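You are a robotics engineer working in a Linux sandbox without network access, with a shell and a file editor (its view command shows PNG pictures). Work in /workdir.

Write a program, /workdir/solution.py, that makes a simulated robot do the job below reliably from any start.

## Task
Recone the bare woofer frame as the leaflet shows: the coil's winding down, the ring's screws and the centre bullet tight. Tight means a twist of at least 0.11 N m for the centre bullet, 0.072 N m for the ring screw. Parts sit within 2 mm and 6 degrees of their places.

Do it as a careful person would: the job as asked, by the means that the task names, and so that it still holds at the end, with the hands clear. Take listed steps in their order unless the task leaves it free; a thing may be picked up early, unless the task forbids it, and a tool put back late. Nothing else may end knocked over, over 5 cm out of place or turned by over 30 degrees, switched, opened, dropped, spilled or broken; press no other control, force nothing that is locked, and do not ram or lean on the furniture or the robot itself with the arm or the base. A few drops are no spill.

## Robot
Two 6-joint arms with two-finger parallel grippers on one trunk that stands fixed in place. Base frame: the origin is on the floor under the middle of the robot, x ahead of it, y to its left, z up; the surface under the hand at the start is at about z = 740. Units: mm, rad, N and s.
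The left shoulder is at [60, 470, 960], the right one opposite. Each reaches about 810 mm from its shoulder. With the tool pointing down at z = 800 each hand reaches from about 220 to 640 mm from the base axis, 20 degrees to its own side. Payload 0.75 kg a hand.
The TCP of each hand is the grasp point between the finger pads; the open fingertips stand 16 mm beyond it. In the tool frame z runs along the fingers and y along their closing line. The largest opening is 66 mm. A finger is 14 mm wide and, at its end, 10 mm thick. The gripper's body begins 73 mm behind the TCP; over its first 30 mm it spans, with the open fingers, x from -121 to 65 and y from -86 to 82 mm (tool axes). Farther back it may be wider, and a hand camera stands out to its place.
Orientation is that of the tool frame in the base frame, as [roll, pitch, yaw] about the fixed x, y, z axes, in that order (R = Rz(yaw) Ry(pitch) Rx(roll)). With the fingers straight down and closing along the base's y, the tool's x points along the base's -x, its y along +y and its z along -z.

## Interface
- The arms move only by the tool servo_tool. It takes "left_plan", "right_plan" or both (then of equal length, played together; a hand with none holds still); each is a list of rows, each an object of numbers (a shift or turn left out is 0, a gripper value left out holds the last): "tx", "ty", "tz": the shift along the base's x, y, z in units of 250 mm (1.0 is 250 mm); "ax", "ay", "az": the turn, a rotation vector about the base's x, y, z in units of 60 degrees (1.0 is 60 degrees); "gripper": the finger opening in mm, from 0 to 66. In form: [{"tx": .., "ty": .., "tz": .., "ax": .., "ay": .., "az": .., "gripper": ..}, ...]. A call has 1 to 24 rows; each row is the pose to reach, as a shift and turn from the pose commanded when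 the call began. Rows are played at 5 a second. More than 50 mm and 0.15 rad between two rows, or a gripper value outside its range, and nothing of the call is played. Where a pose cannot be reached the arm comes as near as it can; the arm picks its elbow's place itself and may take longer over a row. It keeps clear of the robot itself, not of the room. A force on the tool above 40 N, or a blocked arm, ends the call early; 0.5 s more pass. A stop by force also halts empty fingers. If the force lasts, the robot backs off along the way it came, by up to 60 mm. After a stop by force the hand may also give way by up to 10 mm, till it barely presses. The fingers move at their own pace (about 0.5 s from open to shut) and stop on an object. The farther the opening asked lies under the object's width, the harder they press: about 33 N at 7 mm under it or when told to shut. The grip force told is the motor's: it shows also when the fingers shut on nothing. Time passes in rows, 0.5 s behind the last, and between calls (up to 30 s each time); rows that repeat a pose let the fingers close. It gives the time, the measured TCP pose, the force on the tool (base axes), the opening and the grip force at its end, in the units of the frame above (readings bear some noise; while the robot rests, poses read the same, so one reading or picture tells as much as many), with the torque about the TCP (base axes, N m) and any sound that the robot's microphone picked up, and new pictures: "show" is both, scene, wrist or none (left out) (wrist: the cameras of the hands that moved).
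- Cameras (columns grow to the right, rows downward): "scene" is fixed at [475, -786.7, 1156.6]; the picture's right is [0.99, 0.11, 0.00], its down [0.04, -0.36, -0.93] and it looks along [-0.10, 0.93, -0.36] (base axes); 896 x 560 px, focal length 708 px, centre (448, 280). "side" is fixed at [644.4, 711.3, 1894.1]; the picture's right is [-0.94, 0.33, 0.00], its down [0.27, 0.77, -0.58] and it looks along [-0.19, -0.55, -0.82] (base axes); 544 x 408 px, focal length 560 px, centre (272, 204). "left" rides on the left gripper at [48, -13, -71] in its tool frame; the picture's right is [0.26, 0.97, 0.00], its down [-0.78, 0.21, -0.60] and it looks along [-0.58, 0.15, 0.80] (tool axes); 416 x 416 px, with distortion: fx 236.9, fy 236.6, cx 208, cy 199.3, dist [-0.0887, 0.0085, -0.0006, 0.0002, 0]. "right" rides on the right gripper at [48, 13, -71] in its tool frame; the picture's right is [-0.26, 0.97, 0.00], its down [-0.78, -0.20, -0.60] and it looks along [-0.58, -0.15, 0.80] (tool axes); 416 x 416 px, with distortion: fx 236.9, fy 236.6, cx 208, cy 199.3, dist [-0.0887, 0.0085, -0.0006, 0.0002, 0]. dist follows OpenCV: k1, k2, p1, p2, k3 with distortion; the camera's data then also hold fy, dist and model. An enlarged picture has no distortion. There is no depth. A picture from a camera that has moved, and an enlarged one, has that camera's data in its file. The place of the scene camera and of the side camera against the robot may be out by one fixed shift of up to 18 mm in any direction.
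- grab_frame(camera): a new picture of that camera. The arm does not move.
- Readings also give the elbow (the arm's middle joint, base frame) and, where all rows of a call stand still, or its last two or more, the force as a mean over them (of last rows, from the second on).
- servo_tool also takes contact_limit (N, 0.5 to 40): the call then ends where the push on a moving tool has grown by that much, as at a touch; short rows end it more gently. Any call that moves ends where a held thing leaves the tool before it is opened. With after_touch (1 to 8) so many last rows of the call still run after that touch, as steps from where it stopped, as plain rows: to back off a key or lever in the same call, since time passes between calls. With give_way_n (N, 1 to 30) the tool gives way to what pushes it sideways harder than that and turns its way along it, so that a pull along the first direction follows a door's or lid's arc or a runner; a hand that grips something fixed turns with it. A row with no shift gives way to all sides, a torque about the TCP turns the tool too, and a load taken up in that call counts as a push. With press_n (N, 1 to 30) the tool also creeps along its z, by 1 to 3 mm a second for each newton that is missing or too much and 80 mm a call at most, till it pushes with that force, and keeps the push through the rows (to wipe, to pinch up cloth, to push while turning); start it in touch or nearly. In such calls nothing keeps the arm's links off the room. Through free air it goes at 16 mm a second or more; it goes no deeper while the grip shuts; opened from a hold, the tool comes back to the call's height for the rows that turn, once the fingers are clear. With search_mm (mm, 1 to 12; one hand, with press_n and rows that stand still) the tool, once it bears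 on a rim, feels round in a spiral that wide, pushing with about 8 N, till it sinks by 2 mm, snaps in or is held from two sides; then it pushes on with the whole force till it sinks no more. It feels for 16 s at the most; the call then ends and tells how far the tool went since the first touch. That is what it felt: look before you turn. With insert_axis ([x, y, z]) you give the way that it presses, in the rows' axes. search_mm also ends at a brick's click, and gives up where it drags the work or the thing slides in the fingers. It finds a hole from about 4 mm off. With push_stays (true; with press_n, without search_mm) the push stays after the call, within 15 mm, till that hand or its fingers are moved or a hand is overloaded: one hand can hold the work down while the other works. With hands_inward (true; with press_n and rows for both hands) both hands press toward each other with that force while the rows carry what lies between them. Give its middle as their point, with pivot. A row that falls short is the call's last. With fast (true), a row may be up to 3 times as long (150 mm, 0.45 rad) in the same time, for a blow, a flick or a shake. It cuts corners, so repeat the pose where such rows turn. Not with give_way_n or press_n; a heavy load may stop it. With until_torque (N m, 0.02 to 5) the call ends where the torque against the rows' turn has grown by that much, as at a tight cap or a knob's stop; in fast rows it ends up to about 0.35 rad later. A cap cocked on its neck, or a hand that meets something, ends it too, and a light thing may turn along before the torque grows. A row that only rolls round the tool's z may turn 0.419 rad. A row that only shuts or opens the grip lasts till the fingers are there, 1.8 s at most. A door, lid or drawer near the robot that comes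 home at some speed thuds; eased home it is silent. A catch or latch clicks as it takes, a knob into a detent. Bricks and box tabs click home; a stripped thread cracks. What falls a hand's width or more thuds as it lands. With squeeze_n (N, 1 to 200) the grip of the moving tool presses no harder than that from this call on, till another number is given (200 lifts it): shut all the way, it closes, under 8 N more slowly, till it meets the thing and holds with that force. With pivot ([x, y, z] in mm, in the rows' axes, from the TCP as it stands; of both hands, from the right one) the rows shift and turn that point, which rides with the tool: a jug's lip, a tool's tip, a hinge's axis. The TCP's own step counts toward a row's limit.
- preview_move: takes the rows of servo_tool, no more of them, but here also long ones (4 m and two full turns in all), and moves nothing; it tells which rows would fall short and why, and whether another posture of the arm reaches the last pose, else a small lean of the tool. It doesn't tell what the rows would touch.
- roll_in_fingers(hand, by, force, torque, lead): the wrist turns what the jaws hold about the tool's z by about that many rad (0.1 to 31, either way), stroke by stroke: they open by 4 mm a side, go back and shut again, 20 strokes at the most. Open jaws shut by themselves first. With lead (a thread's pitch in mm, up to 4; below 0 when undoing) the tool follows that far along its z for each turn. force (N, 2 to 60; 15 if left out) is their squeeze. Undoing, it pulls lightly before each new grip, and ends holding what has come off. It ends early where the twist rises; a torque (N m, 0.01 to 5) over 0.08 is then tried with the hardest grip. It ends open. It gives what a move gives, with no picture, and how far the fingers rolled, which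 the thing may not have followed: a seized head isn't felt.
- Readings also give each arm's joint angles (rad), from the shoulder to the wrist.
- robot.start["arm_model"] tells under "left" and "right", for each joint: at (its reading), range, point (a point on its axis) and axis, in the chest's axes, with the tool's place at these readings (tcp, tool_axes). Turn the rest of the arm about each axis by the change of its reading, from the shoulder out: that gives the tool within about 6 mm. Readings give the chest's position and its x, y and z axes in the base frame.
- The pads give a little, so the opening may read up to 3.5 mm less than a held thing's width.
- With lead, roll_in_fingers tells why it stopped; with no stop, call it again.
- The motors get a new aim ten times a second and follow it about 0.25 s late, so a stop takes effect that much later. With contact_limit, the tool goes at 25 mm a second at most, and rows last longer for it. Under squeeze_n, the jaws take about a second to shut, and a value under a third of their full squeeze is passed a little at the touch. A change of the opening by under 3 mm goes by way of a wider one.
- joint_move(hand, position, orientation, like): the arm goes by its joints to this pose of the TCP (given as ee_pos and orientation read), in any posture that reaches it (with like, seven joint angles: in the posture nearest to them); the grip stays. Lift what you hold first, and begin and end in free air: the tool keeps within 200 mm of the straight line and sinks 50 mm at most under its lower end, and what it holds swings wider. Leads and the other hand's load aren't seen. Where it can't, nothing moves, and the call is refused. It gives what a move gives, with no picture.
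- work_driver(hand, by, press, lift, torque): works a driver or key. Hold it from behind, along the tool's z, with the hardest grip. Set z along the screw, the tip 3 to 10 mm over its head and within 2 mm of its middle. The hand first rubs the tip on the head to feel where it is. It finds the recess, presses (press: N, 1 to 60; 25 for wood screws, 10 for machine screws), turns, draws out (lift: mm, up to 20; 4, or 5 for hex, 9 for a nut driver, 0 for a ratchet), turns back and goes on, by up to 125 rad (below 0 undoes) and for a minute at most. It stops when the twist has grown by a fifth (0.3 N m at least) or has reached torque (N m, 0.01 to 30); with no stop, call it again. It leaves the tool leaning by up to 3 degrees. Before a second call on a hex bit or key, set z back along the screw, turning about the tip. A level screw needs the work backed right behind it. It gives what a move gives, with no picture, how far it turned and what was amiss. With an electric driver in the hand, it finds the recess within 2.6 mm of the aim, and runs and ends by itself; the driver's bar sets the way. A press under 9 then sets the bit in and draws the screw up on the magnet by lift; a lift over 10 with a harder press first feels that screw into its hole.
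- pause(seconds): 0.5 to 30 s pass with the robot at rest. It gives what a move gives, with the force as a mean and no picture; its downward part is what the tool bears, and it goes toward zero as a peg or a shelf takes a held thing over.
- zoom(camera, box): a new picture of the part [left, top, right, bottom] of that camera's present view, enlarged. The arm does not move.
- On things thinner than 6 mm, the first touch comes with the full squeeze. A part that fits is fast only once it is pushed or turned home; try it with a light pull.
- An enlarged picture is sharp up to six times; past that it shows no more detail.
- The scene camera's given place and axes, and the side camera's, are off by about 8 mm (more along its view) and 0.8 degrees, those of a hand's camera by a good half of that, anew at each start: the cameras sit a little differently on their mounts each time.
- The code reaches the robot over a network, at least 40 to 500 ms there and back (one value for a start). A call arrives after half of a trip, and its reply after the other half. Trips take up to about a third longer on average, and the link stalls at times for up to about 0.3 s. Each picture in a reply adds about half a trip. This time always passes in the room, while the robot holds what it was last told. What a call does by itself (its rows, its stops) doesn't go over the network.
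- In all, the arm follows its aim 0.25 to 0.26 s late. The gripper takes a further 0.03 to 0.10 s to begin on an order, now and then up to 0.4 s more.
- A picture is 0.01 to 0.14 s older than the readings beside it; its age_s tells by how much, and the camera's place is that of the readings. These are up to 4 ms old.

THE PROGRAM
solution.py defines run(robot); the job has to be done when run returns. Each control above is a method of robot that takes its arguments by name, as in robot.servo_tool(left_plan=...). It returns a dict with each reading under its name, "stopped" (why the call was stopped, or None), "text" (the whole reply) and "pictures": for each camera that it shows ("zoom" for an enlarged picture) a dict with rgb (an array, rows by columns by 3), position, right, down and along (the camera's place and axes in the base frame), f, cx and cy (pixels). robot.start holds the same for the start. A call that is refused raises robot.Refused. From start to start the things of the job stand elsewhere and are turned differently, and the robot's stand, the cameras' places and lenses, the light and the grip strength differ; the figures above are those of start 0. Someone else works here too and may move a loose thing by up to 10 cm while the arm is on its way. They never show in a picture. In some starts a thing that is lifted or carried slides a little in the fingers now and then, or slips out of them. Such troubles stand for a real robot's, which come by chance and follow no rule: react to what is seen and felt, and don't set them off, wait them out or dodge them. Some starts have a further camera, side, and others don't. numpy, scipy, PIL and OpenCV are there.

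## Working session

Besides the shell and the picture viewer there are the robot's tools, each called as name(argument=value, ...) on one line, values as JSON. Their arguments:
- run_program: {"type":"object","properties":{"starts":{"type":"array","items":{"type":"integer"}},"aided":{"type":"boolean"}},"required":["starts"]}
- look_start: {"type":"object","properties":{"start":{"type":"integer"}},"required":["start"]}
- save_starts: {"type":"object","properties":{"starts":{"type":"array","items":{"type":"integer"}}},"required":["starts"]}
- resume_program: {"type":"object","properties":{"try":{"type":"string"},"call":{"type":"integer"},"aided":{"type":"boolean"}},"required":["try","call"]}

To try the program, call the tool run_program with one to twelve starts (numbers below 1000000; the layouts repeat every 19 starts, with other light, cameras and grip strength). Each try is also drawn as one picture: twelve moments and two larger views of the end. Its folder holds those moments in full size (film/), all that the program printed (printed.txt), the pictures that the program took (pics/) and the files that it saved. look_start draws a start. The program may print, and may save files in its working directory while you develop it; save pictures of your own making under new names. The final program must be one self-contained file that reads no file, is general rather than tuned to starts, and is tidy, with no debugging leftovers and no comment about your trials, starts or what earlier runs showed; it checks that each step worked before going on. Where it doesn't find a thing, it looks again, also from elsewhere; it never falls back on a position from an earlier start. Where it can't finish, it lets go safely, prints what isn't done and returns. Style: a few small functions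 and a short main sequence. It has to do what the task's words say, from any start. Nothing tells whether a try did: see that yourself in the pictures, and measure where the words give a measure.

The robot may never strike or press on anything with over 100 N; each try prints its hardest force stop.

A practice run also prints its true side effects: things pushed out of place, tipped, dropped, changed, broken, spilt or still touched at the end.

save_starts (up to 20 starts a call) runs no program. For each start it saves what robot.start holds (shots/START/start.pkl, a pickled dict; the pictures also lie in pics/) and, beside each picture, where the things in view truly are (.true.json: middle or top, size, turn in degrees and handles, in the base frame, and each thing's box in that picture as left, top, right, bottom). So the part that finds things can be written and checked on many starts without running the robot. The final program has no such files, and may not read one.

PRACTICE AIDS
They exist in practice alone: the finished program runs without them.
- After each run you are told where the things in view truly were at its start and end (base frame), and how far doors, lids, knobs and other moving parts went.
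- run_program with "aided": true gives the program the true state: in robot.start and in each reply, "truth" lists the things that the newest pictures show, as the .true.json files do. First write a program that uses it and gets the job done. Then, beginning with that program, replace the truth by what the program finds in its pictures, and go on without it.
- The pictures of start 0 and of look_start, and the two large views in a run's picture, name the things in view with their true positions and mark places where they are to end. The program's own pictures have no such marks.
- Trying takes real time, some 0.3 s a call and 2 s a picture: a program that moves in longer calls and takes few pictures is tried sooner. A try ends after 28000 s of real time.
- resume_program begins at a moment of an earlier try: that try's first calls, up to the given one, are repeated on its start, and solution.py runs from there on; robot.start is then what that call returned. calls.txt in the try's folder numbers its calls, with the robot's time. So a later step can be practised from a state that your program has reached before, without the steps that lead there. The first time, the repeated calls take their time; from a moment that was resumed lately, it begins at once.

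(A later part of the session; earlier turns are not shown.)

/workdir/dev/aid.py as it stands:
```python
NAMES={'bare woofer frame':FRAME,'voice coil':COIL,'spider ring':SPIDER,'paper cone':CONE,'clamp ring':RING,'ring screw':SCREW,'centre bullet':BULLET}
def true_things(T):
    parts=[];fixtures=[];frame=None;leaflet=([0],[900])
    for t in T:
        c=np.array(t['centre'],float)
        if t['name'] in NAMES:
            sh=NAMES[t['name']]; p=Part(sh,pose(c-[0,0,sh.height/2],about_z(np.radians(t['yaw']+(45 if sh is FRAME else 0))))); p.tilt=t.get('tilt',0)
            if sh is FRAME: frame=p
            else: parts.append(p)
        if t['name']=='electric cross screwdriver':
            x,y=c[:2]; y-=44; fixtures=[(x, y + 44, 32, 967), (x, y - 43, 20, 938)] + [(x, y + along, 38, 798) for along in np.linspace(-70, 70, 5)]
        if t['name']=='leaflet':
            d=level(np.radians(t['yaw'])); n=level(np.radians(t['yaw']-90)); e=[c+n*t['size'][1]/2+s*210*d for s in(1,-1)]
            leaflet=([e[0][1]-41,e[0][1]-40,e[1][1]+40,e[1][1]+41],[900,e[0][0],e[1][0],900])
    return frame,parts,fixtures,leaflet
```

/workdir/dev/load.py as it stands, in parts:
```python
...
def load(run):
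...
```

```bash
cd /workdir && cat > dev/q47.py <<'EOF'
import pickle,glob,numpy as np,collections,sys
np.set_printoptions(precision=1,suppress=True,linewidth=220)
D=[]
for f in sorted(glob.glob('runs/031_*/**/D.pkl',recursive=True)): D+=[(f[9:16],)+d for d in pickle.load(open(f,'rb'))]
for f,v,g,h,span,P in D:
    if v not in sys.argv[1]: continue
    c,s=np.cos(h),np.sin(h)
    rad=P[:,0]*c+P[:,1]*s; tan=-P[:,0]*s+P[:,1]*c; z=P[:,2]
    print(f[5:],g,int(span),'z',z,'r',rad,'t',tan)
EOF
python3 dev/q47.py C
```

```text
38 0.85 540 z [23.9 24.2 24.7 25.1 18.2 10.2  0.5] r [-2.6 -1.9 -0.2  2.3  0.5 -1.   0.2] t [-2.9 -1.2 -0.3  0.3  0.1  0.5  0.3]
38 0.6 557 z [28.  24.5 22.2 13.6  7.2  2.9  0.3] r [ 0.3 -0.2  0.7 -2.5 -3.4 -0.4 -0.4] t [-1.1 -1.5 -1.4 -0.1  0.2  0.   0.3]
38 0.85 524 z [31.4 26.2 21.6 15.9  7.9  2.7  0.6] r [-0.1  0.3  0.6 -0.8 -1.6 -1.7 -0.7] t [-1.1  0.4  1.2  1.3  0.7  0.1 -0.2]
38 0.35 511 z [33.  28.5 20.8 16.  10.   5.   0.6] r [-0.7 -0.1 -1.4 -0.9 -0.   0.5  0.7] t [0.8 0.8 0.8 0.4 0.2 0.2 0.2]
38 0.6 484 z [30.9 25.7 21.2 15.9  8.9  6.7 -0.5] r [ 0.6 -1.4 -0.2  0.2  0.   1.2  0.8] t [-1.6 -1.2 -1.  -0.8  0.1  0.6  1.5]
38 0.35 512 z [30.6 25.3 19.3 13.9  9.5  5.   0.8] r [-0.8 -0.9 -0.  -0.9 -0.4  0.3  0. ] t [-0.7 -0.6 -0.6 -0.4 -0.4  1.   0.5]
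39 0.85 496 z [28.5 20.7 15.6 11.1  7.5  5.1  2. ] r [-1.7 -2.  -1.4 -0.9 -0.2  1.7  3. ] t [ 0.3  0.4  0.2 -0.3 -0.6  0.  -0.1]
39 0.35 483 z [32.8 24.4 19.2 16.  11.6  5.  -0.3] r [-1.1 -1.8 -1.3  0.8  0.8  1.   0.2] t [ 1.   0.  -0.1 -1.1 -1.1 -0.9  0.2]
39 0.35 365 z [30.7 26.3 21.  16.1 10.6  4.4  0.1] r [-0.7  0.2  0.2  0.8 -0.9 -1.7 -0.6] t [-0.5 -0.4 -0.3 -0.  -0.2  0.2  0.3]
39 0.6 556 z [28.2 21.1 19.7 14.   9.1  3.6 -0.6] r [-0.4 -0.8  0.5  0.4 -0.3 -0.3 -1.1] t [-0.  -0.1 -0.2 -0.1 -0.1  0.1  0.8]
40 0.35 487 z [28.  23.5 19.1 14.6  9.6  3.7  0.6] r [-0.8 -0.2 -1.2 -1.8 -0.6 -0.5 -0.5] t [ 0.1  0.  -0.1  0.4 -0.4 -1.  -0.9]
40 0.35 456 z [27.6 23.2 18.1 14.7  9.9  5.4  0.1] r [-0.4 -0.  -0.9 -0.6  0.5  1.   0.2] t [ 0.6  0.3  0.1  0.1 -0.  -0.2 -0.4]
40 0.6 472 z [31.5 25.6 20.4 16.  11.   4.3  0.9] r [-0.7  0.3  0.3  1.2  0.1  0.4 -0.2] t [-0.3 -0.7 -1.   0.3  0.3  1.2  0.1]
40 0.85 586 z [26.  22.1 22.9 22.9 19.6 13.8  8.4] r [-0.5 -1.4 -0.7  1.7  0.9  0.3  2. ] t [ 1.1  1.3  0.4 -0.2 -1.  -1.4 -1.9]
41 0.85 546 z [29.  24.4 20.  14.2  7.4  2.   0.4] r [ 0.3 -0.6 -0.2 -0.3 -1.1 -1.6 -0.6] t [ 0.1  0.2  0.  -0.1 -0.4 -0.5 -0.4]
41 0.6 544 z [27.9 24.2 18.  13.9  7.8  5.7  0.1] r [-1.9 -1.5 -1.1 -0.1 -0.1  0.9 -0.2] t [-1.4 -1.3 -1.3 -1.1 -0.4  0.7  0.7]
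41 0.35 544 z [29.2 24.7 20.2 14.2 10.   5.3  0. ] r [-1.2 -0.6 -0.6 -0.5  0.2 -0.2 -1. ] t [0.8 1.  1.  1.6 1.3 1.  0.2]
41 0.85 530 z [28.6 21.4 15.6 14.  12.7  4.2  0. ] r [-1.8 -2.7 -2.3  0.7  3.2  0.1 -0.4] t [-0.9 -0.7 -0.8  0.3  0.8  0.7  0.1]
41 0.85 534 z [27.4 19.8 14.2 10.6  9.2  1.1  0.8] r [-1.7 -2.5 -1.6 -0.5  3.8 -0.2 -0.4] t [-0.7 -0.7  0.4  0.1  0.  -0.2 -0.2]
41 0.6 545 z [31.1 25.7 20.5 15.5 10.3  4.2  0.2] r [-1.4 -1.  -0.6  0.4  0.7 -0.4  0.1] t [ 0.5  0.  -0.5 -0.6 -0.6 -0.2 -0.4]
42 0.35 516 z [29.6 23.7 20.  11.4  8.9  6.1 -0.6] r [-1.4 -1.1 -0.7 -2.  -0.8  0.4  0.1] t [-0.7  0.2  0.1  0.5  0.8  0.6  1.1]
42 0.35 539 z [29.7 25.2 20.1 15.2  9.2  4.9 -4.3] r [-0.7 -0.1  0.1  0.3 -0.3 -0.7 -2.8] t [-0.5 -0.6 -0.5 -0.4 -0.4 -0.3 -0. ]
42 0.6 548 z [32.5 28.2 22.4 16.3  9.4  5.   1.2] r [-1.  -0.8 -0.1 -0.4 -0.1 -0.5  0.4] t [1.  1.4 1.2 0.6 0.3 0.1 0.1]
42 0.35 540 z [29.4 24.2 16.3 10.8  6.5  6.7  0.7] r [-0.9 -1.7 -2.5 -2.6 -2.5  1.8  1.7] t [-1.1 -0.7 -0.  -0.1  0.3  0.2  0.1]
42 0.85 548 z [27.2 22.  17.2 15.1 13.5  5.9 -2.4] r [-1.8 -3.2 -0.8  1.5  2.7  0.8 -1.9] t [ 1.8  1.9  1.  -0.2 -0.  -0.2 -1. ]
42 0.35 548 z [31.9 27.8 23.  16.7 10.   5.8  1.3] r [-0.3  0.1 -0.5 -0.6 -1.5 -0.9 -0.1] t [ 0.9  1.2  1.1  1.   0.  -0.4 -0.2]
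43 0.35 516 z [34.  28.2 21.3 16.3 11.2  5.8  0.3] r [-0.2  0.3 -1.5 -0.6  0.6  0.8  0.1] t [ 0.6 -0.3 -0.4 -0.4 -0.4 -0.2 -0.4]
43 0.85 490 z [28.5 23.7 18.7 14.8  9.7  4.7 -1.2] r [-0.8 -0.2  0.1  0.4 -0.3 -0.3 -0.4] t [ 1.1  0.4 -1.4 -1.3  0.2  0.2  0.4]
43 0.85 512 z [31.6 26.1 20.6 16.7 10.6  5.5 -0.3] r [-0.   0.5  0.   0.2 -0.3  0.   0.3] t [ 1.4  1.5  0.7 -0.6 -0.6  0.5 -0.3]
43 0.6 551 z [30.8 26.7 21.4 16.  10.6  5.2  0. ] r [-0.9 -0.1  0.   0.4 -0.2 -0.3 -0.2] t [-0.7 -0.5  0.1  0.5  0.1  1.   1.1]
43 0.85 549 z [30.2 25.7 19.9 13.2  7.7  3.8  3.4] r [-0.4 -0.9  0.1 -1.  -1.3 -1.   2.7] t [-0.3 -0.2 -0.3  0.9  1.1  0.8 -0.2]
43 0.85 540 z [26.8 22.9 16.9 13.5  9.2  4.5 -0.8] r [-0.4 -0.8 -0.5  1.  -0.3  0.3 -0.2] t [ 0.1 -0.2 -0.3 -0.7 -0.8 -0.7  0.3]
44 0.85 549 z [29.9 22.1 17.6 14.6 10.7  6.6  0.1] r [-2.  -1.8 -0.3  0.7  0.2  0.5  0.3] t [-0.4 -0.2  0.4  0.3  0.4  0.6  1.6]
44 0.6 554 z [29.9 24.  19.9 15.3  9.8  5.2  1.3] r [-0.1 -1.1 -0.1  0.7  0.5  0.5 -0.3] t [ 0.3 -0.1 -0.3 -0.3 -1.  -0.6 -0.4]
44 0.6 484 z [30.2 25.1 21.  14.3  9.6  4.3  0.6] r [-1.  -0.2 -0.1 -0.3 -0.3 -0.4  0.6] t [0.  0.3 0.4 0.2 0.5 0.2 0.2]
44 0.85 547 z [30.7 24.6 19.6 16.1 10.9  5.  -0.4] r [-1.1 -0.4  0.6  0.3  0.3 -0.  -0.4] t [-1.4 -0.9 -0.8  0.5  0.7  0.9  0.7]
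44 0.35 466 z [31.3 26.4 20.1 15.5 10.2  5.1  0.8] r [ 0.6  0.3  0.2 -0.3 -0.6  0.   0.1] t [0.9 0.8 1.1 0.9 0.4 0.4 0.4]
45 0.85 543 z [30.4 25.8 20.2 15.5  9.8  5.1  0.1] r [-1.2 -0.4  0.3 -0.   0.4 -0.6  0.1] t [-0.3 -0.5 -0.1 -0.4 -0.5 -0.2 -0.4]
45 0.6 525 z [32.1 26.7 21.3 15.8 10.9  6.  -0.4] r [-0.2 -0.5 -0.  -0.3  0.2 -0.2  0.2] t [ 0.5  0.2  0.5 -0.4 -0.6 -0.5 -0.7]
45 0.85 503 z [33.6 28.4 22.9 16.3 11.2  5.8  0.3] r [ 0.7  0.4 -0.6 -0.9  0.5  0.4  0.4] t [ 0.2  1.4  0.7 -0.6 -0.5 -0.4 -0.4]
45 0.85 513 z [32.5 27.3 22.  15.  11.1  5.2  0.5] r [ 0.3 -0.6 -0.3 -0.3  0.6  0.5  0.2] t [ 1.3  0.9  0.3 -0.1 -0.5 -0.4 -0.7]
45 0.85 502 z [31.2 26.1 18.8 14.9 11.8  6.2 -0.6] r [-0.5 -0.2 -0.7 -0.3  1.3  0.4 -0.6] t [ 0.6  0.8  0.3  0.3  0.1 -0.  -0.1]
46 0.6 539 z [29.8 26.2 20.2 15.9 10.5  5.5 -0.3] r [-0.1  0.5 -0.5  0.2 -0.7 -0.4  0.2] t [ 0.4  0.3 -0.7 -0.2 -0.2 -0.   0.8]
46 0.85 568 z [19.4 21.  19.4 17.5  6.8  6.4  1.9] r [-3.  -1.9  0.9  2.  -1.1 -0.3  1.1] t [-0.3 -0.2  0.2  0.4  0.1  0.1  0.4]
46 0.6 459 z [30.  24.5 20.2 14.2  9.6  5.  -0.1] r [-0.6  0.3 -0.6 -0.2 -0.2 -0.5  0.1] t [ 1.3  0.3 -0.6 -0.6 -0.7 -0.6  0.2]
46 0.6 480 z [29.6 25.2 20.4 13.9  9.6  5.7  0. ] r [-1.  -0.7  0.6 -0.6  0.3  0.9  0.1] t [ 0.8  0.5 -0.6 -0.9 -1.  -0.9 -0.8]
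46 0.85 439 z [30.8 25.8 20.9 16.1 10.8  5.3 -0.3] r [ 0.4 -0.7  0.5  0.1 -0.  -0.4  0.3] t [-0.8 -1.6 -1.4  0.4  0.6  0.7  0.5]
47 0.35 528 z [31.8 26.6 20.9 16.2 11.2  5.2 -1.2] r [ 0.8 -0.2 -0.5 -0.1 -0.6  0.2 -0.3] t [-0.2 -0.5 -0.3 -0.3 -0.4 -0.4 -0.5]
47 0.6 528 z [30.1 24.5 20.3 15.9 10.5  4.9  1.1] r [-1.5 -1.  -0.5  0.4  0.  -0.2 -0.1] t [0.4 0.7 0.9 0.6 0.4 0.7 0.6]
47 0.6 533 z [31.6 25.4 21.4 15.3  9.4  3.9 -2. ] r [-1.1 -0.9 -0.2 -0.8 -0.7 -0.9 -1.5] t [-0.2 -0.3 -0.5 -0.3 -0.7 -0.4  0.5]
47 0.6 558 z [30.2 24.2 20.  17.3  9.4  3.7  0.5] r [-1.7 -1.7  0.2  1.1 -0.5 -1.4  0.3] t [-0.  -0.1  0.   0.4  0.1 -0.   0.3]
47 0.6 539 z [27.  22.1 17.2 13.1  9.7  5.5 -0.7] r [-1.9 -1.9 -1.1 -0.1  0.7  0.3  0.5] t [0.1 0.1 0.1 0.3 0.1 0.2 0.6]
47 0.85 502 z [30.6 25.8 20.2 15.  10.4  5.2 -0.1] r [-0.3 -0.7 -0.6  0.4  0.4  0.3 -0.7] t [ 0.9  0.3 -0.3 -0.6 -0.3 -0.5 -0.4]
48 0.85 537 z [29.9 24.4 18.6 11.3  6.8  2.6 -0.6] r [ 0.1  0.1 -0.7 -1.6 -2.  -1.8  0.4] t [-0.3 -0.1  0.   0.4  0.8  0.4  0.4]
48 0.35 494 z [31.7 24.8 20.2 15.9  9.2  5.5  0.8] r [-1.8 -1.4 -1.4 -1.3 -0.7  1.   0.2] t [1.5 0.8 1.  1.6 0.6 0.6 0.1]
48 0.85 529 z [32.9 26.7 20.8 14.3 10.9  7.  -0.6] r [ 0.2 -1.6 -1.2 -0.4  1.   0.7  0.1] t [-0.1  0.4  0.4  0.5  0.2  0.3  0.1]
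48 0.85 515 z [32.6 26.9 21.8 15.1 12.6  5.9  0.4] r [-0.4  0.4 -1.4 -0.9  1.1  0.6 -0.2] t [ 0.  -0.1 -0.1  0.   0.5  0.5  0.5]
48 0.85 530 z [27.7 22.2 18.1 12.2 10.5  8.2  1.3] r [-2.8 -3.8 -1.7  0.   2.2  2.9  1. ] t [0.1 0.2 0.4 0.5 0.3 0.2 0.1]
48 0.6 524 z [33.1 27.3 20.1 15.2  9.4  6.5 -0.2] r [ 0.7 -0.2 -0.8 -0.5  0.7  1.7 -0.3] t [-0.  -0.2 -0.3 -0.5 -0.4 -0.4 -0.4]
49 0.35 502 z [28.2 24.1 18.3 13.7  9.9  5.2  0. ] r [-0.8 -0.1 -0.4  0.3 -0.  -0.5 -0.5] t [-0.4 -0.2  0.4  0.6  0.5  0.6  0.7]
49 0.85 469 z [31.7 26.  21.4 15.9 10.3  5.5 -0.5] r [ 0.   0.3 -0.3 -0.2 -0.1  0.4  0.1] t [ 0.8  0.8  0.8 -0.1  0.1  0.   0. ]
49 0.6 478 z [31.  25.7 20.4 15.   9.7  5.6 -0.2] r [-0.6 -0.5 -0.7  0.2  0.2  0.3 -0.8] t [ 0.7  0.5  0.3  0.2 -0.2 -0.2 -0.4]
49 0.35 540 z [26.9 25.6 20.7 13.7 10.5  5.7 -0.1] r [-2.3 -0.8 -0.4 -0.9 -0.6 -0.2  0.1] t [-1.  -0.7 -0.5  0.3  0.6  0.7  0.7]
49 0.35 543 z [31.3 26.6 20.8 15.3 10.7  4.7  0.7] r [-0.9 -0.1 -0.5 -0.3 -0.3 -0.3 -0.3] t [-1.3 -1.2 -0.1  0.1 -0.1  0.2  0.2]
49 0.6 539 z [29.7 25.2 20.6 15.   9.5  4.4  0.4] r [-0.9 -0.1 -0.2 -0.1  0.3  0.2 -0.6] t [-0.4  0.6  0.4  0.  -0.6 -0.6 -0.6]
```

```bash
cd /workdir && cat dev/trace.py dev/rec.py dev/e20.py dev/lib.py dev/sh2.py; grep -n "bullet" runs/030_start38/out.txt | head -40; ls runs/030_start38
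```

```text
def true_of(R,shape):
    return [t for t in R.last.get('truth',[]) if NAMES.get(t['name']) is shape or (shape is RINGED_FRAME and NAMES.get(t['name']) is FRAME)]
def short(t): return f"{t['centre']} y{t['yaw']:.0f} t{t.get('tilt',0)}"
def truth_now(R,camera='scene'):
    T={}
    for t in R.grab_frame(camera=camera).get('truth',[]):
        if t['name'] in NAMES: T.setdefault(NAMES[t['name']].name,[]).append(t)
    return T
def told(p): return f"{p.shape.name} {p.middle().round(1)} t{np.degrees(np.arccos(np.clip(p.at[2,2],-1,1))):.0f}" if p else 'None'
_refit=refit
def refit(part,views,spread,reaches=(4,2,1,.5),least=.4,axes=np.eye(3)):
    was=part.at; q=_refit(part,views,spread,reaches,least,axes); g=gap(was,part.at); who=sys._getframe(1).f_code.co_name
    if who=='settle': who=sys._getframe(2).f_code.co_name.replace('<listcomp>','recognise')+'/s'
    if least>.1 and who not in('sight','sight/s'):
        T=true_of(views[0].arm.robot,part.shape) if not who.startswith('find') else []
        t=min(T,key=lambda t:norm(t['centre']-part.middle())) if T else None
        say('  fit',who,part.shape.name,[v.call for v in views][-3:],g[:3],np.degrees(g[3:]).round(1),round(q,2),'at',part.middle().round(1),*(['true',short(t)] if t else []))
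        if not who.startswith('find'):
            for v in views: TAGS.append((f'{who} {part.shape.name}{"+" if part.shape is RINGED_FRAME else ""} {q:.2f}',v.call,part.at))
    return q
_vi=View.__init__
def _init(s,arm,*a,**k): _vi(s,arm,*a,**k); s.call=len(arm.robot.log)-1
View.__init__=_init
_c=Arm.correct
def _correct(a,goal,sink,*p,**k):
    r=_c(a,goal,sink,*p,**k); g=gap(goal,a.tool()); say('      c',sys._getframe(1).f_code.co_name[0],len(a.robot.log)-1,g[:3],round(np.degrees(norm(g[3:])),1),a.force); return r
Arm.correct=_correct
_n=Arm.note
def _note(a,r):
    _n(a,r); x=[l for l in r.get('text','').split('\n') if not l.startswith(('left_','right_','clock','chest','left joints','right joints','stops so','truth'))]
    if x and hasattr(a,'mount'): say('    !!',len(a.robot.log)-1,[l[:150] for l in x])
    if time.time()-G['t0']>G.get('limit',4500): say('TIME UP'); raise SystemExit
    return r
Arm.note=_note
_g=Arm.grip
def _grip(a,o,**k):
    r=_g(a,o,**k)
    if o==0: say('    grip',len(a.robot.log)-1,a.opening,r[a.name+'_finger_force'])
    return r
Arm.grip=_grip
def traced(name,show):
    f=globals()[name]
    def g(*a,**k):
        R=G['R']; say('>',name,len(R.log),'t',R.last['clock'],'w',round(time.time()-G['t0']),'cpu',round(time.process_time()),*[x.name if isinstance(x,(Shape,Arm)) else told(x) if isinstance(x,Part) else x.round() for x in a if isinstance(x,(Shape,Arm,Part)) or getattr(x,'shape',0)==(3,)])
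        try: r=f(*a,**k)
        except Trouble as t: say('< TROUBLE',name,t); raise
        if show: say('<',name,show(r,*a))
        return r
    globals()[name]=g
traced('plan',lambda r,*a:f"{r[0].name} {told(r[1])} tilt {np.degrees(np.arccos(-r[2][2,2])):.0f} span {r[0].span(r[1].at@r[2]):.0f} place {told(r[3]) if isinstance(r[3],Part) else r[3]}")
traced('lower',lambda r,*a:round(r,2))
traced('survey',lambda r,room:[(p.shape.name,p.middle().round().tolist()) for p in room.parts]+[np.round(room.fixtures[:1]).tolist(),room.leaflet[1].min(),len(room.free)])
traced('calibrate',lambda r,room,*a:[np.round([np.median(abs(e.misses(room.woofer.at,a.error))) for e in a.sightings],1).tolist() for a in room.arms])
traced('take_stance',lambda r,*a:f"{r[0].name} z {placed(r[1],[0,0,16])[2]:.1f} sweep {r[2]:.1f} span {r[0].span(r[0].tool()):.0f} tilt {np.degrees(np.arccos(min(1,-r[0].tool()[2,2]))):.0f}")
for _name in('sighted','examine'): traced(_name,lambda r,*a:told(r))
for _name in('pick','insert','tighten','set_down','find_frame','gather','draw_near'): traced(_name,None)
_roll=roll
def roll(arm,angle,opening,*p,**k):
    r=_roll(arm,angle,opening,*p,**k); T=arm.tool()
    say('    roll',len(arm.robot.log)-1,round(angle,2),round(r,3),k,'tw %.2f'%(np.array(arm.reply[arm.name+'_moment'])@T[:3,2]),'STOP'*bool(arm.reply['stopped']),placed(T,[0,0,16]),arm.force,arm.opening); return r
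_ri=Room.__init__
def _rinit(s,r): G['room']=s; _ri(s,r)
Room.__init__=_rinit
def recorded(robot,job):
    R=G['R']=Rec(robot); G['t0']=time.time()
    try: job(R)
    except SystemExit: print('TIME UP')
    finally: say('END t',R.last['clock'],'w',round(time.time()-G['t0'])); finish(R,G['room'])
_h=Arm.hover
def _hover(a,goal,*p,**k):
    m=gap(goal,a.tool())[:3]; n=len(a.robot.log); _h(a,goal,*p,**k); g=gap(goal,a.tool()); say('      h',n,len(a.robot.log)-n,m,'->',g[:3],round(np.degrees(norm(g[3:])),1),(a.lag*1000).round()[:5])
Arm.hover=_hover
import pickle, time, sys, os
np.set_printoptions(precision=2,suppress=True,linewidth=200)
class Rec:
    def __init__(s,robot):
        s.r=robot; s.log=[('start',{},s.strip(robot.start))]; s.start=robot.start; s.Refused=robot.Refused; s.last=dict(robot.start)
    def strip(s,r):
        d=dict(r)
        if 'pictures' in d: d['pictures']={c:dict({k:v for k,v in p.items() if k!='rgb'},**({'jpg':cv2.imencode('.jpg',p['rgb'][...,::-1],[cv2.IMWRITE_JPEG_QUALITY,94,cv2.IMWRITE_JPEG_SAMPLING_FACTOR,cv2.IMWRITE_JPEG_SAMPLING_FACTOR_444])[1].tobytes()} if c=='zoom' else {})) for c,p in d['pictures'].items()}
        return d
    def __getattr__(s,n):
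        def f(**k):
            t=time.time(); r=getattr(s.r,n)(**k); s.log.append((n,k,dict(s.strip(r),wall=(t,time.time(),time.process_time())))); s.last.update(r); return r
        return f
OUT=open('out.txt','w',buffering=1); TAGS=[]; G={}
def say(*a): OUT.write(' '.join(str(x) for x in a)+'\n')
def finish(R,room):
    pickle.dump(R.log,open('log.pkl','wb')); pickle.dump(TAGS,open('tags.pkl','wb'))
    pickle.dump(([a.error for a in room.arms],room.woofer.at if room.woofer else None),open('cal.pkl','wb'))
# the full job, traced; with aid, the truth is logged after some strokes
def near_state(room,arm,why):
    T=truth_now(G['R'],room.other(arm).name); c=arm.tool()[:3,3]; F=T.get('frame',[None])[0]
    S=[t for t in T.get('screw',[])+T.get('bullet',[]) if norm((t['centre']-c)[:2])<14 and t['centre'][2]>790]
    say('   ST',why,[short(t) for t in S+[F] if t],[(t['yaw']-F['yaw'])%360 for t in S if F])
_stroke=stroke
def stroke(arm,part,*a):
    r=_stroke(arm,part,*a); why=f'turned {part.turned:.2f} held {r[0]}'
    if 'truth' in G['R'].start: near_state(G['room'],arm,why)
    else: say('   ST',why,[],[])
    return r
_run=run
def run(robot): recorded(robot,_run)
# offline use of the library
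import sys,pickle,glob,json; sys.path.insert(0,'/workdir/dev'); sys.path.insert(0,'/workdir')
for f in sorted(glob.glob('/workdir/src/[a-y]_*.py'))+['/workdir/dev/aid.py']: exec(compile(open(f).read(),f,'exec'))
from load import load
from mont import mont
np.set_printoptions(precision=2,suppress=True,linewidth=200)
SH={s.name:s for s in(FRAME,COIL,SPIDER,CONE,RING,SCREW,BULLET)}; SH['frame+']=RINGED_FRAME
class Fake:
    def __init__(s,log):
        s.start=dict(log[0][2]); s.start['pictures']={c:dict(p,rgb=np.zeros((416,416,3),np.uint8)) for c,p in s.start['pictures'].items()}
    def zoom(s,**k): return {'pictures':{'zoom':s.next}}
def truth(log,name): return [t for t in log[0][2]['truth'] if name in t['name']]
def draw(v,shape=None,at=None,k=2,edges=True):
    im=cv2.resize(v.rgb,None,fx=k,fy=k,interpolation=cv2.INTER_CUBIC); m=cv2.resize(np.isnan(v.colours[...,0]).astype(np.uint8),None,fx=k,fy=k)
    cv2.drawContours(im,cv2.findContours(m,0,1)[0],-1,(255,0,255),1)
    if shape is not None:
        P,_,_=shape.outline((inv(at)@v.camera())[:3,3])
        for u in v.pixels(placed(at,P)): cv2.circle(im,tuple(np.round((u+.5)*k-.5).astype(int).tolist()),1,(0,255,255),-1)
        if edges:
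            for u in Edges(v,Part(shape,at),at,.5).found: cv2.circle(im,tuple(np.round((u+.5)*k-.5).astype(int).tolist()),1,(255,0,0),-1)
    return im
class Views(dict):
    def __missing__(s,c):
        p=s.P[c]; p['rgb']=cv2.imdecode(np.frombuffer(p['jpg'],np.uint8),1)[...,::-1].copy(); s.R.next=p; a=s.arms[p['cam']]; a.note(p['read']); v=View(a,[0]*4); v.call=c; v.opening=a.opening; v.read=p['read']; s[c]=v; return v
from PIL import Image
def session(run):
    run=run if '/' in run else '/workdir/runs/'+run
    log,P=load(run); R=Fake(log); arms={n:Arm(R,n) for n in('left','right')}; err,F=pickle.load(open(run+'/cal.pkl','rb'))
    arms['left'].error,arms['right'].error=err
    V=Views(); V.R=R; V.arms=arms; V.P={p['call']:p for p in P if p['cam'] in arms and 'dist' not in p}
    try: tags=pickle.load(open(run+'/tags.pkl','rb'))
    except Exception: tags=[]
    return log,arms,F,V,tags
# sh2.py run:call[,call] ... : montage of views with their last tagged outline
exec(open('/workdir/dev/lib.py').read())
ims=[]
for item in sys.argv[1:]:
    run,calls=item.split(':'); log,arms,F,V,tags=session(run)
    for c in map(int,calls.split(',')):
        T=[t for t in tags if t[1]==c] or [('- -',c,None)]; t,_,at=T[-1]
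        im=draw(V[c],SH[t.split()[1]] if at is not None else None,at,1); cv2.putText(im,f'{run[9:]} {t} {c}',(3,14),0,.5,(255,255,0)); ims.append(im)
mont(ims,'v/a.png',min(4,len(ims)),416)
14:< survey [('cone', [496.0, 289.0, 753.0]), ('spider', [329.0, 232.0, 754.0]), ('coil', [368.0, 334.0, 760.0]), ('ring', [356.0, -215.0, 744.0]), ('bullet', [606.0, -184.0, 777.0]), ('screw', [472.0, -54.0, 749.0]), ('screw', [467.0, -250.0, 749.0]), ('screw', [470.0, -179.0, 749.0]), ('screw', [518.0, 70.0, 749.0]), [[550.0, -246.0, 32.0, 967.0]], np.float64(570.5), 36]
830:< plan right bullet [ 606.5 -183.5  777. ] t0 tilt 60 span 577 place bullet [ 440. -290.  777.] t0
831:> pick 1097 t 1523.7 w 2947 cpu 135 right bullet [ 606.5 -183.5  777. ] t0
832:  fit pick bullet [1105] [-2.59 -0.56  0.  ] [0.  0.  0.2] 0.7 at [ 603.9 -184.1  777. ] true [605.0, -184.0, 777.0] y-32 t0
833:  fit pick bullet [1107] [-0.36  0.39  0.  ] [ 0.   0.  -0.1] 0.75 at [ 603.6 -183.7  777. ] true [605.0, -184.0, 777.0] y-32 t0
852:  fit gauge_grip bullet [1125] [ 1.32 -0.73 -0.06] [-0.8 -1.5  0.7] 0.64 at [ 602.5 -183.1  778. ] true [604.0, -184.0, 778.0] y-32 t1
853:> set_down 1126 t 1580.9 w 2991 cpu 136 right bullet [ 440. -290.  777.] t0
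858:> set_down 1129 t 1585.6 w 2998 cpu 137 right bullet [ 603.6 -183.7  777. ] t0
879:< plan right bullet [ 603.6 -183.7  777. ] t0 tilt 60 span 574 place bullet [ 440. -290.  777.] t0
880:> pick 1151 t 1609.7 w 3043 cpu 148 right bullet [ 603.6 -183.7  777. ] t0
885:> gather 1160 t 1631.8 w 3063 cpu 148 bullet
886:> examine 1178 t 1667.2 w 3099 cpu 150 bullet [ 608. -185.  740.]
887:  fit recognise/s bullet [1184] [-2.91  3.1   1.92] [0.8 0.6 0.3] 0.55 at [ 644.5 -223.6  754.2] true [606.0, -186.0, 777.0] y-30 t0
888:  fit recognise/s bullet [1184] [-0.66  0.79  0.45] [ 2.   1.6 -0. ] 0.83 at [ 604.9 -185.1  777.5] true [606.0, -186.0, 777.0] y-30 t0
889:  fit recognise/s bullet [1184] [0. 0. 0.] [0. 0. 0.] 0.0 at [ 602.8 -209.9  752. ] true [606.0, -186.0, 777.0] y-30 t0
890:  fit recognise/s bullet [1184] [0. 0. 0.] [0. 0. 0.] 0.0 at [ 623.6 -231.8  749.8] true [606.0, -186.0, 777.0] y-30 t0
891:< examine bullet [ 604.9 -185.1  777.5] t4
893:< plan right bullet [ 604.9 -185.1  777.5] t4 tilt 60 span 573 place bullet [ 440. -290.  777.] t0
894:> pick 1185 t 1688.5 w 3131 cpu 166 right bullet [ 604.9 -185.1  777.5] t4
895:  fit pick bullet [1189] [ 0.87 -0.83  0.  ] [-0.   0.   1.1] 0.86 at [ 605.8 -185.8  777.5] true [606.0, -186.0, 777.0] y-30 t0
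896:  fit pick bullet [1191] [-0.26  0.45  0.  ] [0.  0.  1.8] 0.67 at [ 605.6 -185.3  777.5] true [606.0, -186.0, 777.0] y-30 t0
914:  fit gauge_grip bullet [1209] [ 1.44 -1.47 -0.98] [-2.4 -2.7 -0.1] 0.72 at [ 602.5 -183.6  778.5] true [604.0, -184.0, 778.0] y-29 t1
915:> set_down 1210 t 1728.4 w 3166 cpu 167 right bullet [ 440. -290.  777.] t0
920:> set_down 1213 t 1733.1 w 3173 cpu 168 right bullet [ 605.6 -185.3  777.5] t4
926:> gather 1219 t 1740.9 w 3181 cpu 168 bullet
931:> gather 1222 t 1745.2 w 3186 cpu 168 bullet
933:> examine 1241 t 1781.4 w 3222 cpu 171 bullet [ 581. -548.  740.]
934:  fit recognise/s bullet [1247, 1251, 1257] [0. 0. 0.] [0. 0. 0.] 0.0 at [ 624.9 -604.8  750. ] true [600.0, -188.0, 777.0] y-21 t0
935:  fit recognise/s bullet [1247, 1251, 1257] [0. 0. 0.] [0. 0. 0.] 0.0 at [ 626.3 -607.3  747.3] true [600.0, -188.0, 777.0] y-21 t0
936:  fit recognise/s bullet [1247, 1251, 1257] [0. 0. 0.] [0. 0. 0.] 0.0 at [ 625.1 -603.4  745.7] true [600.0, -188.0, 777.0] y-21 t0
937:  fit recognise/s bullet [1247, 1251, 1257] [0. 0. 0.] [0. 0. 0.] 0.0 at [ 622.5 -600.8  749.1] true [600.0, -188.0, 777.0] y-21 t0
939:> examine 1258 t 1818.3 w 3260 cpu 177 bullet [ 641. -202.  740.]
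941:> examine 1258 t 1818.3 w 3265 cpu 182 bullet [638. 146. 740.]
942:  fit recognise/s bullet [1266, 1270, 1275] [ 0.16 -0.14 -0.06] [ 0.2 -1.2 -0.2] 0.4 at [655.7 116.4 750.5] true [600.0, -188.0, 777.0] y-21 t0
943:  fit recognise/s bullet [1266, 1270, 1275] [ 0.04 -0.11 -0.08] [ 0.2 -0.4 -0.1] 0.44 at [654.  123.  748.5] true [600.0, -188.0, 777.0] y-21 t0
944:  fit recognise/s bullet [1266, 1270, 1275] [0. 0. 0.] [0. 0. 0.] 0.0 at [657.9 123.1 748.7] true [600.0, -188.0, 777.0] y-21 t0
945:  fit recognise/s bullet [1266, 1270, 1275] [0. 0. 0.] [0. 0. 0.] 0.0 at [646.  141.8 776.6] true [600.0, -188.0, 777.0] y-21 t0
947:> examine 1276 t 1866.8 w 3310 cpu 189 bullet [ 600. -186.  740.]
949:> examine 1276 t 1866.8 w 3316 cpu 194 bullet [359. -36. 770.]
950:  fit recognise/s bullet [1282, 1287, 1291] [0. 0. 0.] [0. 0. 0.] 0.0 at [370.6 -20.  808.7] true [600.0, -188.0, 777.0] y-21 t0
cal.pkl
calls.txt
film
film.png
log.pkl
out.txt
pics
printed.txt
solution.py
tags.pkl
```

```bash
cd /workdir && cat dev/mock.py dev/aid.py; cat build.sh
```

```text
# kinematic dry run of the whole program with vision replaced by the truth
import sys,pickle,glob,time
for f in sorted(glob.glob('/workdir/src/*.py'))+['/workdir/dev/aid.py']: exec(compile(open(f).read(),f,'exec'))
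np.set_printoptions(precision=2,suppress=True,linewidth=200)
LAY=pickle.load(open('/workdir/dev/layouts.pkl','rb'))
class Mock:
    Refused=KeyError
    def __init__(s,k):
        s.start=pickle.load(open(f'/workdir/shots/{k}/start.pkl','rb')); s.r=dict(s.start); s.clock=0; s.calls=0; s.worst=(0,''); s.span=0; s.turned=0; s.q={}
        s.T={n:pose(s.r[n+'_ee_pos'],Rotation.from_euler('xyz',s.r[n+'_orientation']).as_matrix()) for n in('left','right')}
        for n in s.T: s.r[n+'_wrist_force']=[0,0,0]; s.r[n+'_moment']=np.zeros(3)
        s.frame,s.parts,s.fix,s.leaf=true_things(LAY[k])
    def out(s,stopped=None):
        for a in ROOM.arms:
            n=a.name; qc=backward(shifted(s.T[n],-a.shoulder)); q=s.q[n]=np.clip(s.q.get(n,qc),qc-LEAD_UP,qc+LEAD_DOWN); T=shifted(forward(q),a.shoulder)
            w=np.linalg.solve(jacobian(q).T,np.r_[-(qc-q)[:5]/JOINT_GIVE[:5],0]); s.r[n+'_wrist_force']=w[:3]*1000; s.r[n+'_moment']=w[3:]+np.cross(HAND*T[:3,2],w[:3])
            s.r[n+'_ee_pos']=T[:3,3].copy(); s.r[n+'_orientation']=Rotation.from_matrix(T[:3,:3]).as_euler('xyz')
        s.calls+=1; return dict(s.r,stopped=stopped)
    def joint_move(s,**k): s.T[k['hand']]=pose(k['position'],Rotation.from_euler('xyz',k['orientation']).as_matrix()); return s.out()
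    def servo_tool(s,**k):
        n='left' if 'left_plan' in k else 'right'; rows=k[n+'_plan']; assert 0<len(rows)<=24; T0=P=s.T[n]; s.clock+=.2*len(rows)+.8; a=[a for a in ROOM.arms if a.name==n][0]
        if 'until_torque' in k and s.turned>3: return s.out('torque')
        for r in rows:
            T=nudged(T0,np.array([r[x] for x in('tx','ty','tz','ax','ay','az')])*ROW_UNITS); g=gap(P,T)
            pure=norm(np.cross(g[3:],P[:3,2]))<1e-3 and norm(g[:3])<1e-6
            assert norm(g[:3])<=50 and norm(g[3:])<=(.419 if pure else .15),(g,sys._getframe(2).f_code.co_name); P=T
            if 'until_torque' in k: s.turned+=norm(g[3:])
            if 'gripper' in r: s.r[n+'_gripper_width']=r['gripper'] or WIDTH[0]-.7
            s.span=max(s.span,a.span(T)); qc=backward(shifted(T,-a.shoulder)); s.q[n]=np.clip(s.q.get(n,qc),qc-LEAD_UP,qc+LEAD_DOWN)
            if r is rows[-1] or len(rows)>3:
                posts=np.array(s.fix+[p.post() for p in s.parts if p is not CUR[0] and p.at is not None]+([s.frame.post()] if norm(T[:2,3]-s.frame.at[:2,3])>110 or T[2,3]>880 else []))
                pts=hand_points(a,T,s.r[n+'_gripper_width']); keep=ROOM.leaflet; ROOM.leaflet=s.leaf
                c=ROOM.crowding(pts,posts,10); ROOM.leaflet=keep
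                if c>s.worst[0]: s.worst=(round(c,2),CUR[0] and CUR[0].shape.name,[f.f_code.co_name for f in(sys._getframe(3),sys._getframe(4))],T[:3,3].round())
        s.T[n]=P; return s.out()
class View:
    def __init__(s,arm,box): s.arm=arm; arm.robot.clock+=.5
    def blank(s,p): pass
def refit(part,*a,**k): return 1.
settle=refit
def hole_angle(*a): return 0.
def upend(*a): return False
SIGHTS=[]
def sight(arm,room): SIGHTS.append(arm.name[0])
def adjust(*a): pass
_cal=calibrate
def calibrate(room,n,d):
    try: _cal(room,n,d)
    except Trouble as t: assert 'agree' in str(t),t
def find(shape,views,count=1,**k): return [Part(FRAME,R.frame.at)] if shape is FRAME else [p for p in R.parts if p.shape is shape and p.at[2,2]>.9][:count]
def spots(views,shape,fallen=False): return [np.r_[p.middle()[:2],BENCH] for p in R.parts if p.shape is shape and p not in ROOM.parts]
def recognise(shape,poses,views,sunk=0):
    P=[p for p in R.parts if p.shape is shape and norm((p.middle()-poses[0][:3,3])[:2])<10]; return P[0] if P else None
def find_drivers(v): return R.fix
def find_leaflet(v): return R.leaf
def find_free_spots(v):
    S=PLAN[60:190:25, 180:570:25].reshape(-1,3)+BENCH*UP; posts=np.array(R.fix+[p.post() for p in R.parts+[R.frame]])
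    return [s for s in S if (np.hypot(*(s[:2]-posts[:,:2]).T)-posts[:,2]).min()>40]
WIDTH=[0];CUR=[None]
_room=Room.__init__
def _ri(s,r):
    global ROOM; ROOM=s; _room(s,r)
Room.__init__=_ri
_plan=plan
def plan(room,parts,places):
    arm,part,grip,w=_plan(room,parts,places); WIDTH[0]=part.shape.width; CUR[0]=part
    c=easiest(arm,room,part,grip)[0]; c2=easiest(arm,room,w if isinstance(w,Part) else Part(part.shape,room.woofer.at@places[w]),grip,parts)[0]
    O.append(f"{part.shape.name[:3]}{'_'*int(part.at[2,2]<.9)} {arm.name[0]} t{np.degrees(np.arccos(-grip[2,2])):.0f} {c:.1f}+{c2:.1f}{' RELAY'*isinstance(w,Part)}"); return arm,part,grip,w
_pick=pick
def pick(arm,room,part,grip): _pick(arm,room,part,grip); R.parts.remove(part)
_sd=set_down
def set_down(arm,room,part): CUR[0]=part; _sd(arm,room,part); R.parts.append(part)
_ts=take_stance
def take_stance(room,part):
    WIDTH[0]=part.shape.width; R.turned=0; R.end=part.shape.thread
    arm,tool,sweep=_ts(room,part); O.append(f"[{arm.name[0]} {sweep:.1f} t{np.degrees(np.arccos(min(1,-arm.tool()[2,2]))):.0f} s{arm.span(arm.tool()):.0f}]"); return arm,tool,sweep
_dn=draw_near
def draw_near(room,part): WIDTH[0]=RING.width; was=room.woofer.at; _dn(room,part); R.frame.at=room.woofer.at; WIDTH[0]=part.shape.width; O.append(f'DRAW {norm(gap(was,room.woofer.at)[:3]):.0f}')
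def lower(arm,goal,till=-3): arm.glide(goal,1); return 0.
def topple(R,k):
    rng=np.random.default_rng(k)
    for sh in TOPPLE:
        p=[p for p in R.parts if p.shape is SH[sh]][rng.integers(4 if sh=='screw' else 1)]; p.at=list(p.shape.resting(np.r_[p.middle()[:2],BENCH],24))[1+rng.integers(24)]
SH={s.name:s for s in(COIL,SCREW,BULLET)}; TOPPLE=[a for a in sys.argv[1:] if a in SH]
for k in [int(a) for a in sys.argv[1:] if a not in SH]:
    R=Mock(k%19); O=[]; SIGHTS.clear(); t0=time.time(); CUR[0]=None; topple(R,k); run(R)
    print(k,' | '.join(O),'\n    sim',round(R.clock),'calls',R.calls,'sights',len(SIGHTS),'span',round(R.span),'worst',R.worst,'cpu',round(time.time()-t0),flush=True)
NAMES={'bare woofer frame':FRAME,'voice coil':COIL,'spider ring':SPIDER,'paper cone':CONE,'clamp ring':RING,'ring screw':SCREW,'centre bullet':BULLET}
def true_things(T):
    parts=[];fixtures=[];frame=None;leaflet=([0],[900])
    for t in T:
        c=np.array(t['centre'],float)
        if t['name'] in NAMES:
            sh=NAMES[t['name']]; p=Part(sh,pose(c-[0,0,sh.height/2],about_z(np.radians(t['yaw']+(45 if sh is FRAME else 0))))); p.tilt=t.get('tilt',0)
            if sh is FRAME: frame=p
            else: parts.append(p)
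        if t['name']=='electric cross screwdriver':
            x,y=c[:2]; y-=44; fixtures=[(x, y + 44, 32, 967), (x, y - 43, 20, 938)] + [(x, y + along, 38, 798) for along in np.linspace(-70, 70, 5)]
        if t['name']=='leaflet':
            d=level(np.radians(t['yaw'])); n=level(np.radians(t['yaw']-90)); e=[c+n*t['size'][1]/2+s*210*d for s in(1,-1)]
            leaflet=([e[0][1]-41,e[0][1]-40,e[1][1]+40,e[1][1]+41],[900,e[0][0],e[1][0],900])
    return frame,parts,fixtures,leaflet
#!/bin/bash
# build.sh: final program;  build.sh dev/eN.py: program + recorder + experiment
cd /workdir; if [ -n "$1" ]; then cat src/*.py dev/rec.py dev/aid.py dev/trace.py "$@" > solution.py; else cat src/*.py > solution.py; fi; python3 -m py_compile solution.py
```

```bash
cd /workdir && sed -n 828,930p runs/030_start38/out.txt | grep -v "      c " | cut -c1-260; cat dev/q34.py; python3 dev/q34.py 030_start38 1122 1132
```

```text
< sighted screw [399.6  20.  807.5] t1
> plan 1097 t 1523.7 w 2932 cpu 121
< plan right bullet [ 606.5 -183.5  777. ] t0 tilt 60 span 577 place bullet [ 440. -290.  777.] t0
> pick 1097 t 1523.7 w 2947 cpu 135 right bullet [ 606.5 -183.5  777. ] t0
  fit pick bullet [1105] [-2.59 -0.56  0.  ] [0.  0.  0.2] 0.7 at [ 603.9 -184.1  777. ] true [605.0, -184.0, 777.0] y-32 t0
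  fit pick bullet [1107] [-0.36  0.39  0.  ] [ 0.   0.  -0.1] 0.75 at [ 603.6 -183.7  777. ] true [605.0, -184.0, 777.0] y-32 t0
    !! 1115 ['right hand out of reach, approached as far as the arm can: row 2 (row 2: joint 2 at its end (1 is at the shoulder); short by 5.0 mm and 0.017 rad)', 'stopped in row 2 (right hand): the force on the tool passed its limit at 40 N (the readings are 
    grip 1122 21.4 17.7
    grip 1123 21.4 17.5
    !! 1124 ['stopped in row 6 (right hand): the force on the tool passed its limit at 40 N (the readings are from after the stop); the commanded pose is now the me']
  fit gauge_grip bullet [1125] [ 1.32 -0.73 -0.06] [-0.8 -1.5  0.7] 0.64 at [ 602.5 -183.1  778. ] true [604.0, -184.0, 778.0] y-32 t1
> set_down 1126 t 1580.9 w 2991 cpu 136 right bullet [ 440. -290.  777.] t0
    !! 1126 ['stopped in row 3 (right hand): the force on the tool passed its limit at 40 N (the readings are from after the stop); the commanded pose is now the me']
    !! 1127 ['stopped in row 3 (right hand): the force on the tool passed its limit at 40 N (the readings are from after the stop); the commanded pose is now the me']
    !! 1128 ['stopped in row 3 (right hand): the force on the tool passed its limit at 40 N (the readings are from after the stop); the commanded pose is now the me']
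< TROUBLE set_down the right arm was stopped on its way: stopped in row 3 (right hand): the force on the tool passed its limit at 40 N (the readings are from after the stop); the commanded pose is now the measured one
> set_down 1129 t 1585.6 w 2998 cpu 137 right bullet [ 603.6 -183.7  777. ] t0
> lower 1146 t 1603.8 w 3025 cpu 138 right
< lower 5.57
    !! 1150 ['stopped in row 3 (right hand): the force on the tool passed its limit at 40 N (the readings are from after the stop); the commanded pose is now the me']
> plan 1151 t 1609.7 w 3033 cpu 138
< plan right bullet [ 603.6 -183.7  777. ] t0 tilt 60 span 574 place bullet [ 440. -290.  777.] t0
> pick 1151 t 1609.7 w 3043 cpu 148 right bullet [ 603.6 -183.7  777. ] t0
    !! 1153 ['stopped in row 2 (right hand): the force on the tool passed its limit at 40 N (the readings are from after the stop); the commanded pose is now the me']
    !! 1154 ['stopped in row 3 (right hand): the force on the tool passed its limit at 40 N (the readings are from after the stop); the commanded pose is now the me']
    !! 1156 ['stopped in row 2 (right hand): the force on the tool passed its limit at 40 N (the readings are from after the stop); the commanded pose is now the me']
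< TROUBLE pick the right arm was stopped on its way: stopped in row 2 (right hand): the force on the tool passed its limit at 40 N (the readings are from after the stop); the commanded pose is now the measured one
> gather 1160 t 1631.8 w 3063 cpu 148 bullet
> examine 1178 t 1667.2 w 3099 cpu 150 bullet [ 608. -185.  740.]
  fit recognise/s bullet [1184] [-2.91  3.1   1.92] [0.8 0.6 0.3] 0.55 at [ 644.5 -223.6  754.2] true [606.0, -186.0, 777.0] y-30 t0
  fit recognise/s bullet [1184] [-0.66  0.79  0.45] [ 2.   1.6 -0. ] 0.83 at [ 604.9 -185.1  777.5] true [606.0, -186.0, 777.0] y-30 t0
  fit recognise/s bullet [1184] [0. 0. 0.] [0. 0. 0.] 0.0 at [ 602.8 -209.9  752. ] true [606.0, -186.0, 777.0] y-30 t0
  fit recognise/s bullet [1184] [0. 0. 0.] [0. 0. 0.] 0.0 at [ 623.6 -231.8  749.8] true [606.0, -186.0, 777.0] y-30 t0
< examine bullet [ 604.9 -185.1  777.5] t4
> plan 1185 t 1688.5 w 3122 cpu 156
< plan right bullet [ 604.9 -185.1  777.5] t4 tilt 60 span 573 place bullet [ 440. -290.  777.] t0
> pick 1185 t 1688.5 w 3131 cpu 166 right bullet [ 604.9 -185.1  777.5] t4
  fit pick bullet [1189] [ 0.87 -0.83  0.  ] [-0.   0.   1.1] 0.86 at [ 605.8 -185.8  777.5] true [606.0, -186.0, 777.0] y-30 t0
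  fit pick bullet [1191] [-0.26  0.45  0.  ] [0.  0.  1.8] 0.67 at [ 605.6 -185.3  777.5] true [606.0, -186.0, 777.0] y-30 t0
    !! 1201 ['stopped in row 2 (right hand): the force on the tool passed its limit at 40 N (the readings are from after the stop); the commanded pose is now the me']
    grip 1206 21.5 18.0
    grip 1207 21.5 17.0
  fit gauge_grip bullet [1209] [ 1.44 -1.47 -0.98] [-2.4 -2.7 -0.1] 0.72 at [ 602.5 -183.6  778.5] true [604.0, -184.0, 778.0] y-29 t1
> set_down 1210 t 1728.4 w 3166 cpu 167 right bullet [ 440. -290.  777.] t0
    !! 1210 ['stopped in row 3 (right hand): the force on the tool passed its limit at 40 N (the readings are from after the stop); the commanded pose is now the me']
    !! 1211 ['stopped in row 3 (right hand): the force on the tool passed its limit at 40 N (the readings are from after the stop); the commanded pose is now the me']
    !! 1212 ['stopped in row 3 (right hand): the force on the tool passed its limit at 40 N (the readings are from after the stop); the commanded pose is now the me']
< TROUBLE set_down the right arm was stopped on its way: stopped in row 3 (right hand): the force on the tool passed its limit at 40 N (the readings are from after the stop); the commanded pose is now the measured one
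> set_down 1213 t 1733.1 w 3173 cpu 168 right bullet [ 605.6 -185.3  777.5] t4
    !! 1213 ['stopped in row 3 (right hand): the force on the tool passed its limit at 40 N (the readings are from after the stop); the commanded pose is now the me']
    !! 1214 ['stopped in row 3 (right hand): the force on the tool passed its limit at 40 N (the readings are from after the stop); the commanded pose is now the me']
    !! 1215 ['stopped in row 3 (right hand): the force on the tool passed its limit at 40 N (the readings are from after the stop); the commanded pose is now the me']
< TROUBLE set_down the right arm was stopped on its way: stopped in row 3 (right hand): the force on the tool passed its limit at 40 N (the readings are from after the stop); the commanded pose is now the measured one
    !! 1218 ['stopped in row 3 (right hand): the force on the tool passed its limit at 40 N (the readings are from after the stop); the commanded pose is now the me']
> gather 1219 t 1740.9 w 3181 cpu 168 bullet
    !! 1219 ['stopped in row 3 (right hand): the force on the tool passed its limit at 40 N (the readings are from after the stop); the commanded pose is now the me']
    !! 1220 ['stopped in row 3 (right hand): the force on the tool passed its limit at 40 N (the readings are from after the stop); the commanded pose is now the me']
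    !! 1221 ['stopped in row 3 (right hand): the force on the tool passed its limit at 40 N (the readings are from after the stop); the commanded pose is now the me']
< TROUBLE gather the right arm was stopped on its way: stopped in row 3 (right hand): the force on the tool passed its limit at 40 N (the readings are from after the stop); the commanded pose is now the measured one
# per-call tip position in radial/tangential/z during tightening
exec(open('/workdir/dev/lib.py').read())
import re
run=sys.argv[1]; log,arms,F,V,tags=session(run); txt=open(f'/workdir/runs/{run}/out.txt').read()
starts=[int(x) for x in re.findall(r'> take_stance (\d+)',txt)]; c0=starts[int(sys.argv[2])]; ref=None
for c in range(c0+4,c0+int(sys.argv[3])):
    n,k,r=log[c]
    if n=='grab_frame':
        T=r.get('truth',[]); print('          F',[(t['centre'],t['yaw']) for t in T if 'woofer' in t['name']]); continue
    if n=='zoom': continue
    a=arms['left' if 'left_plan' in k or k.get('hand')=='left' else 'right']; a.note(r); rows=k.get(a.name+'_plan',[{}]); last=np.array([rows[-1].get(x,0) for x in('tx','ty','tz','ax','ay','az')])*ROW_UNITS
    tip=placed(a.tool(),[0,0,16]); Rz=about_z(heading(tip-a.shoulder))
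    if ref is None or len(rows)>3 and norm(last[:3])>10: ref=tip*[1,1,0]+[0,0,800]
    print(c,n[:5],len(rows),(last[:3]@Rz).round(1),last[5].round(1),'g',rows[-1].get('gripper'),'|',((tip-ref)@Rz).round(1),'lean',np.degrees(a.tool()[:3,2]@Rz)[:2].round(1),'q',(a.q*1000).round().astype(int)[:5],'lag',(a.lag*1000).round().astype(int)[:5],'F',(a.force@Rz).round().astype(int),a.opening,'STOP'*bool(r['stopped']))Traceback (most recent call last):
  File "/workdir/dev/q34.py", line 5, in <module>
    starts=[int(x) for x in re.findall(r'> take_stance (\d+)',txt)]; c0=starts[int(sys.argv[2])]; ref=None
                                                                        ~~~~~~^^^^^^^^^^^^^^^^^^
IndexError: list index out of range
```

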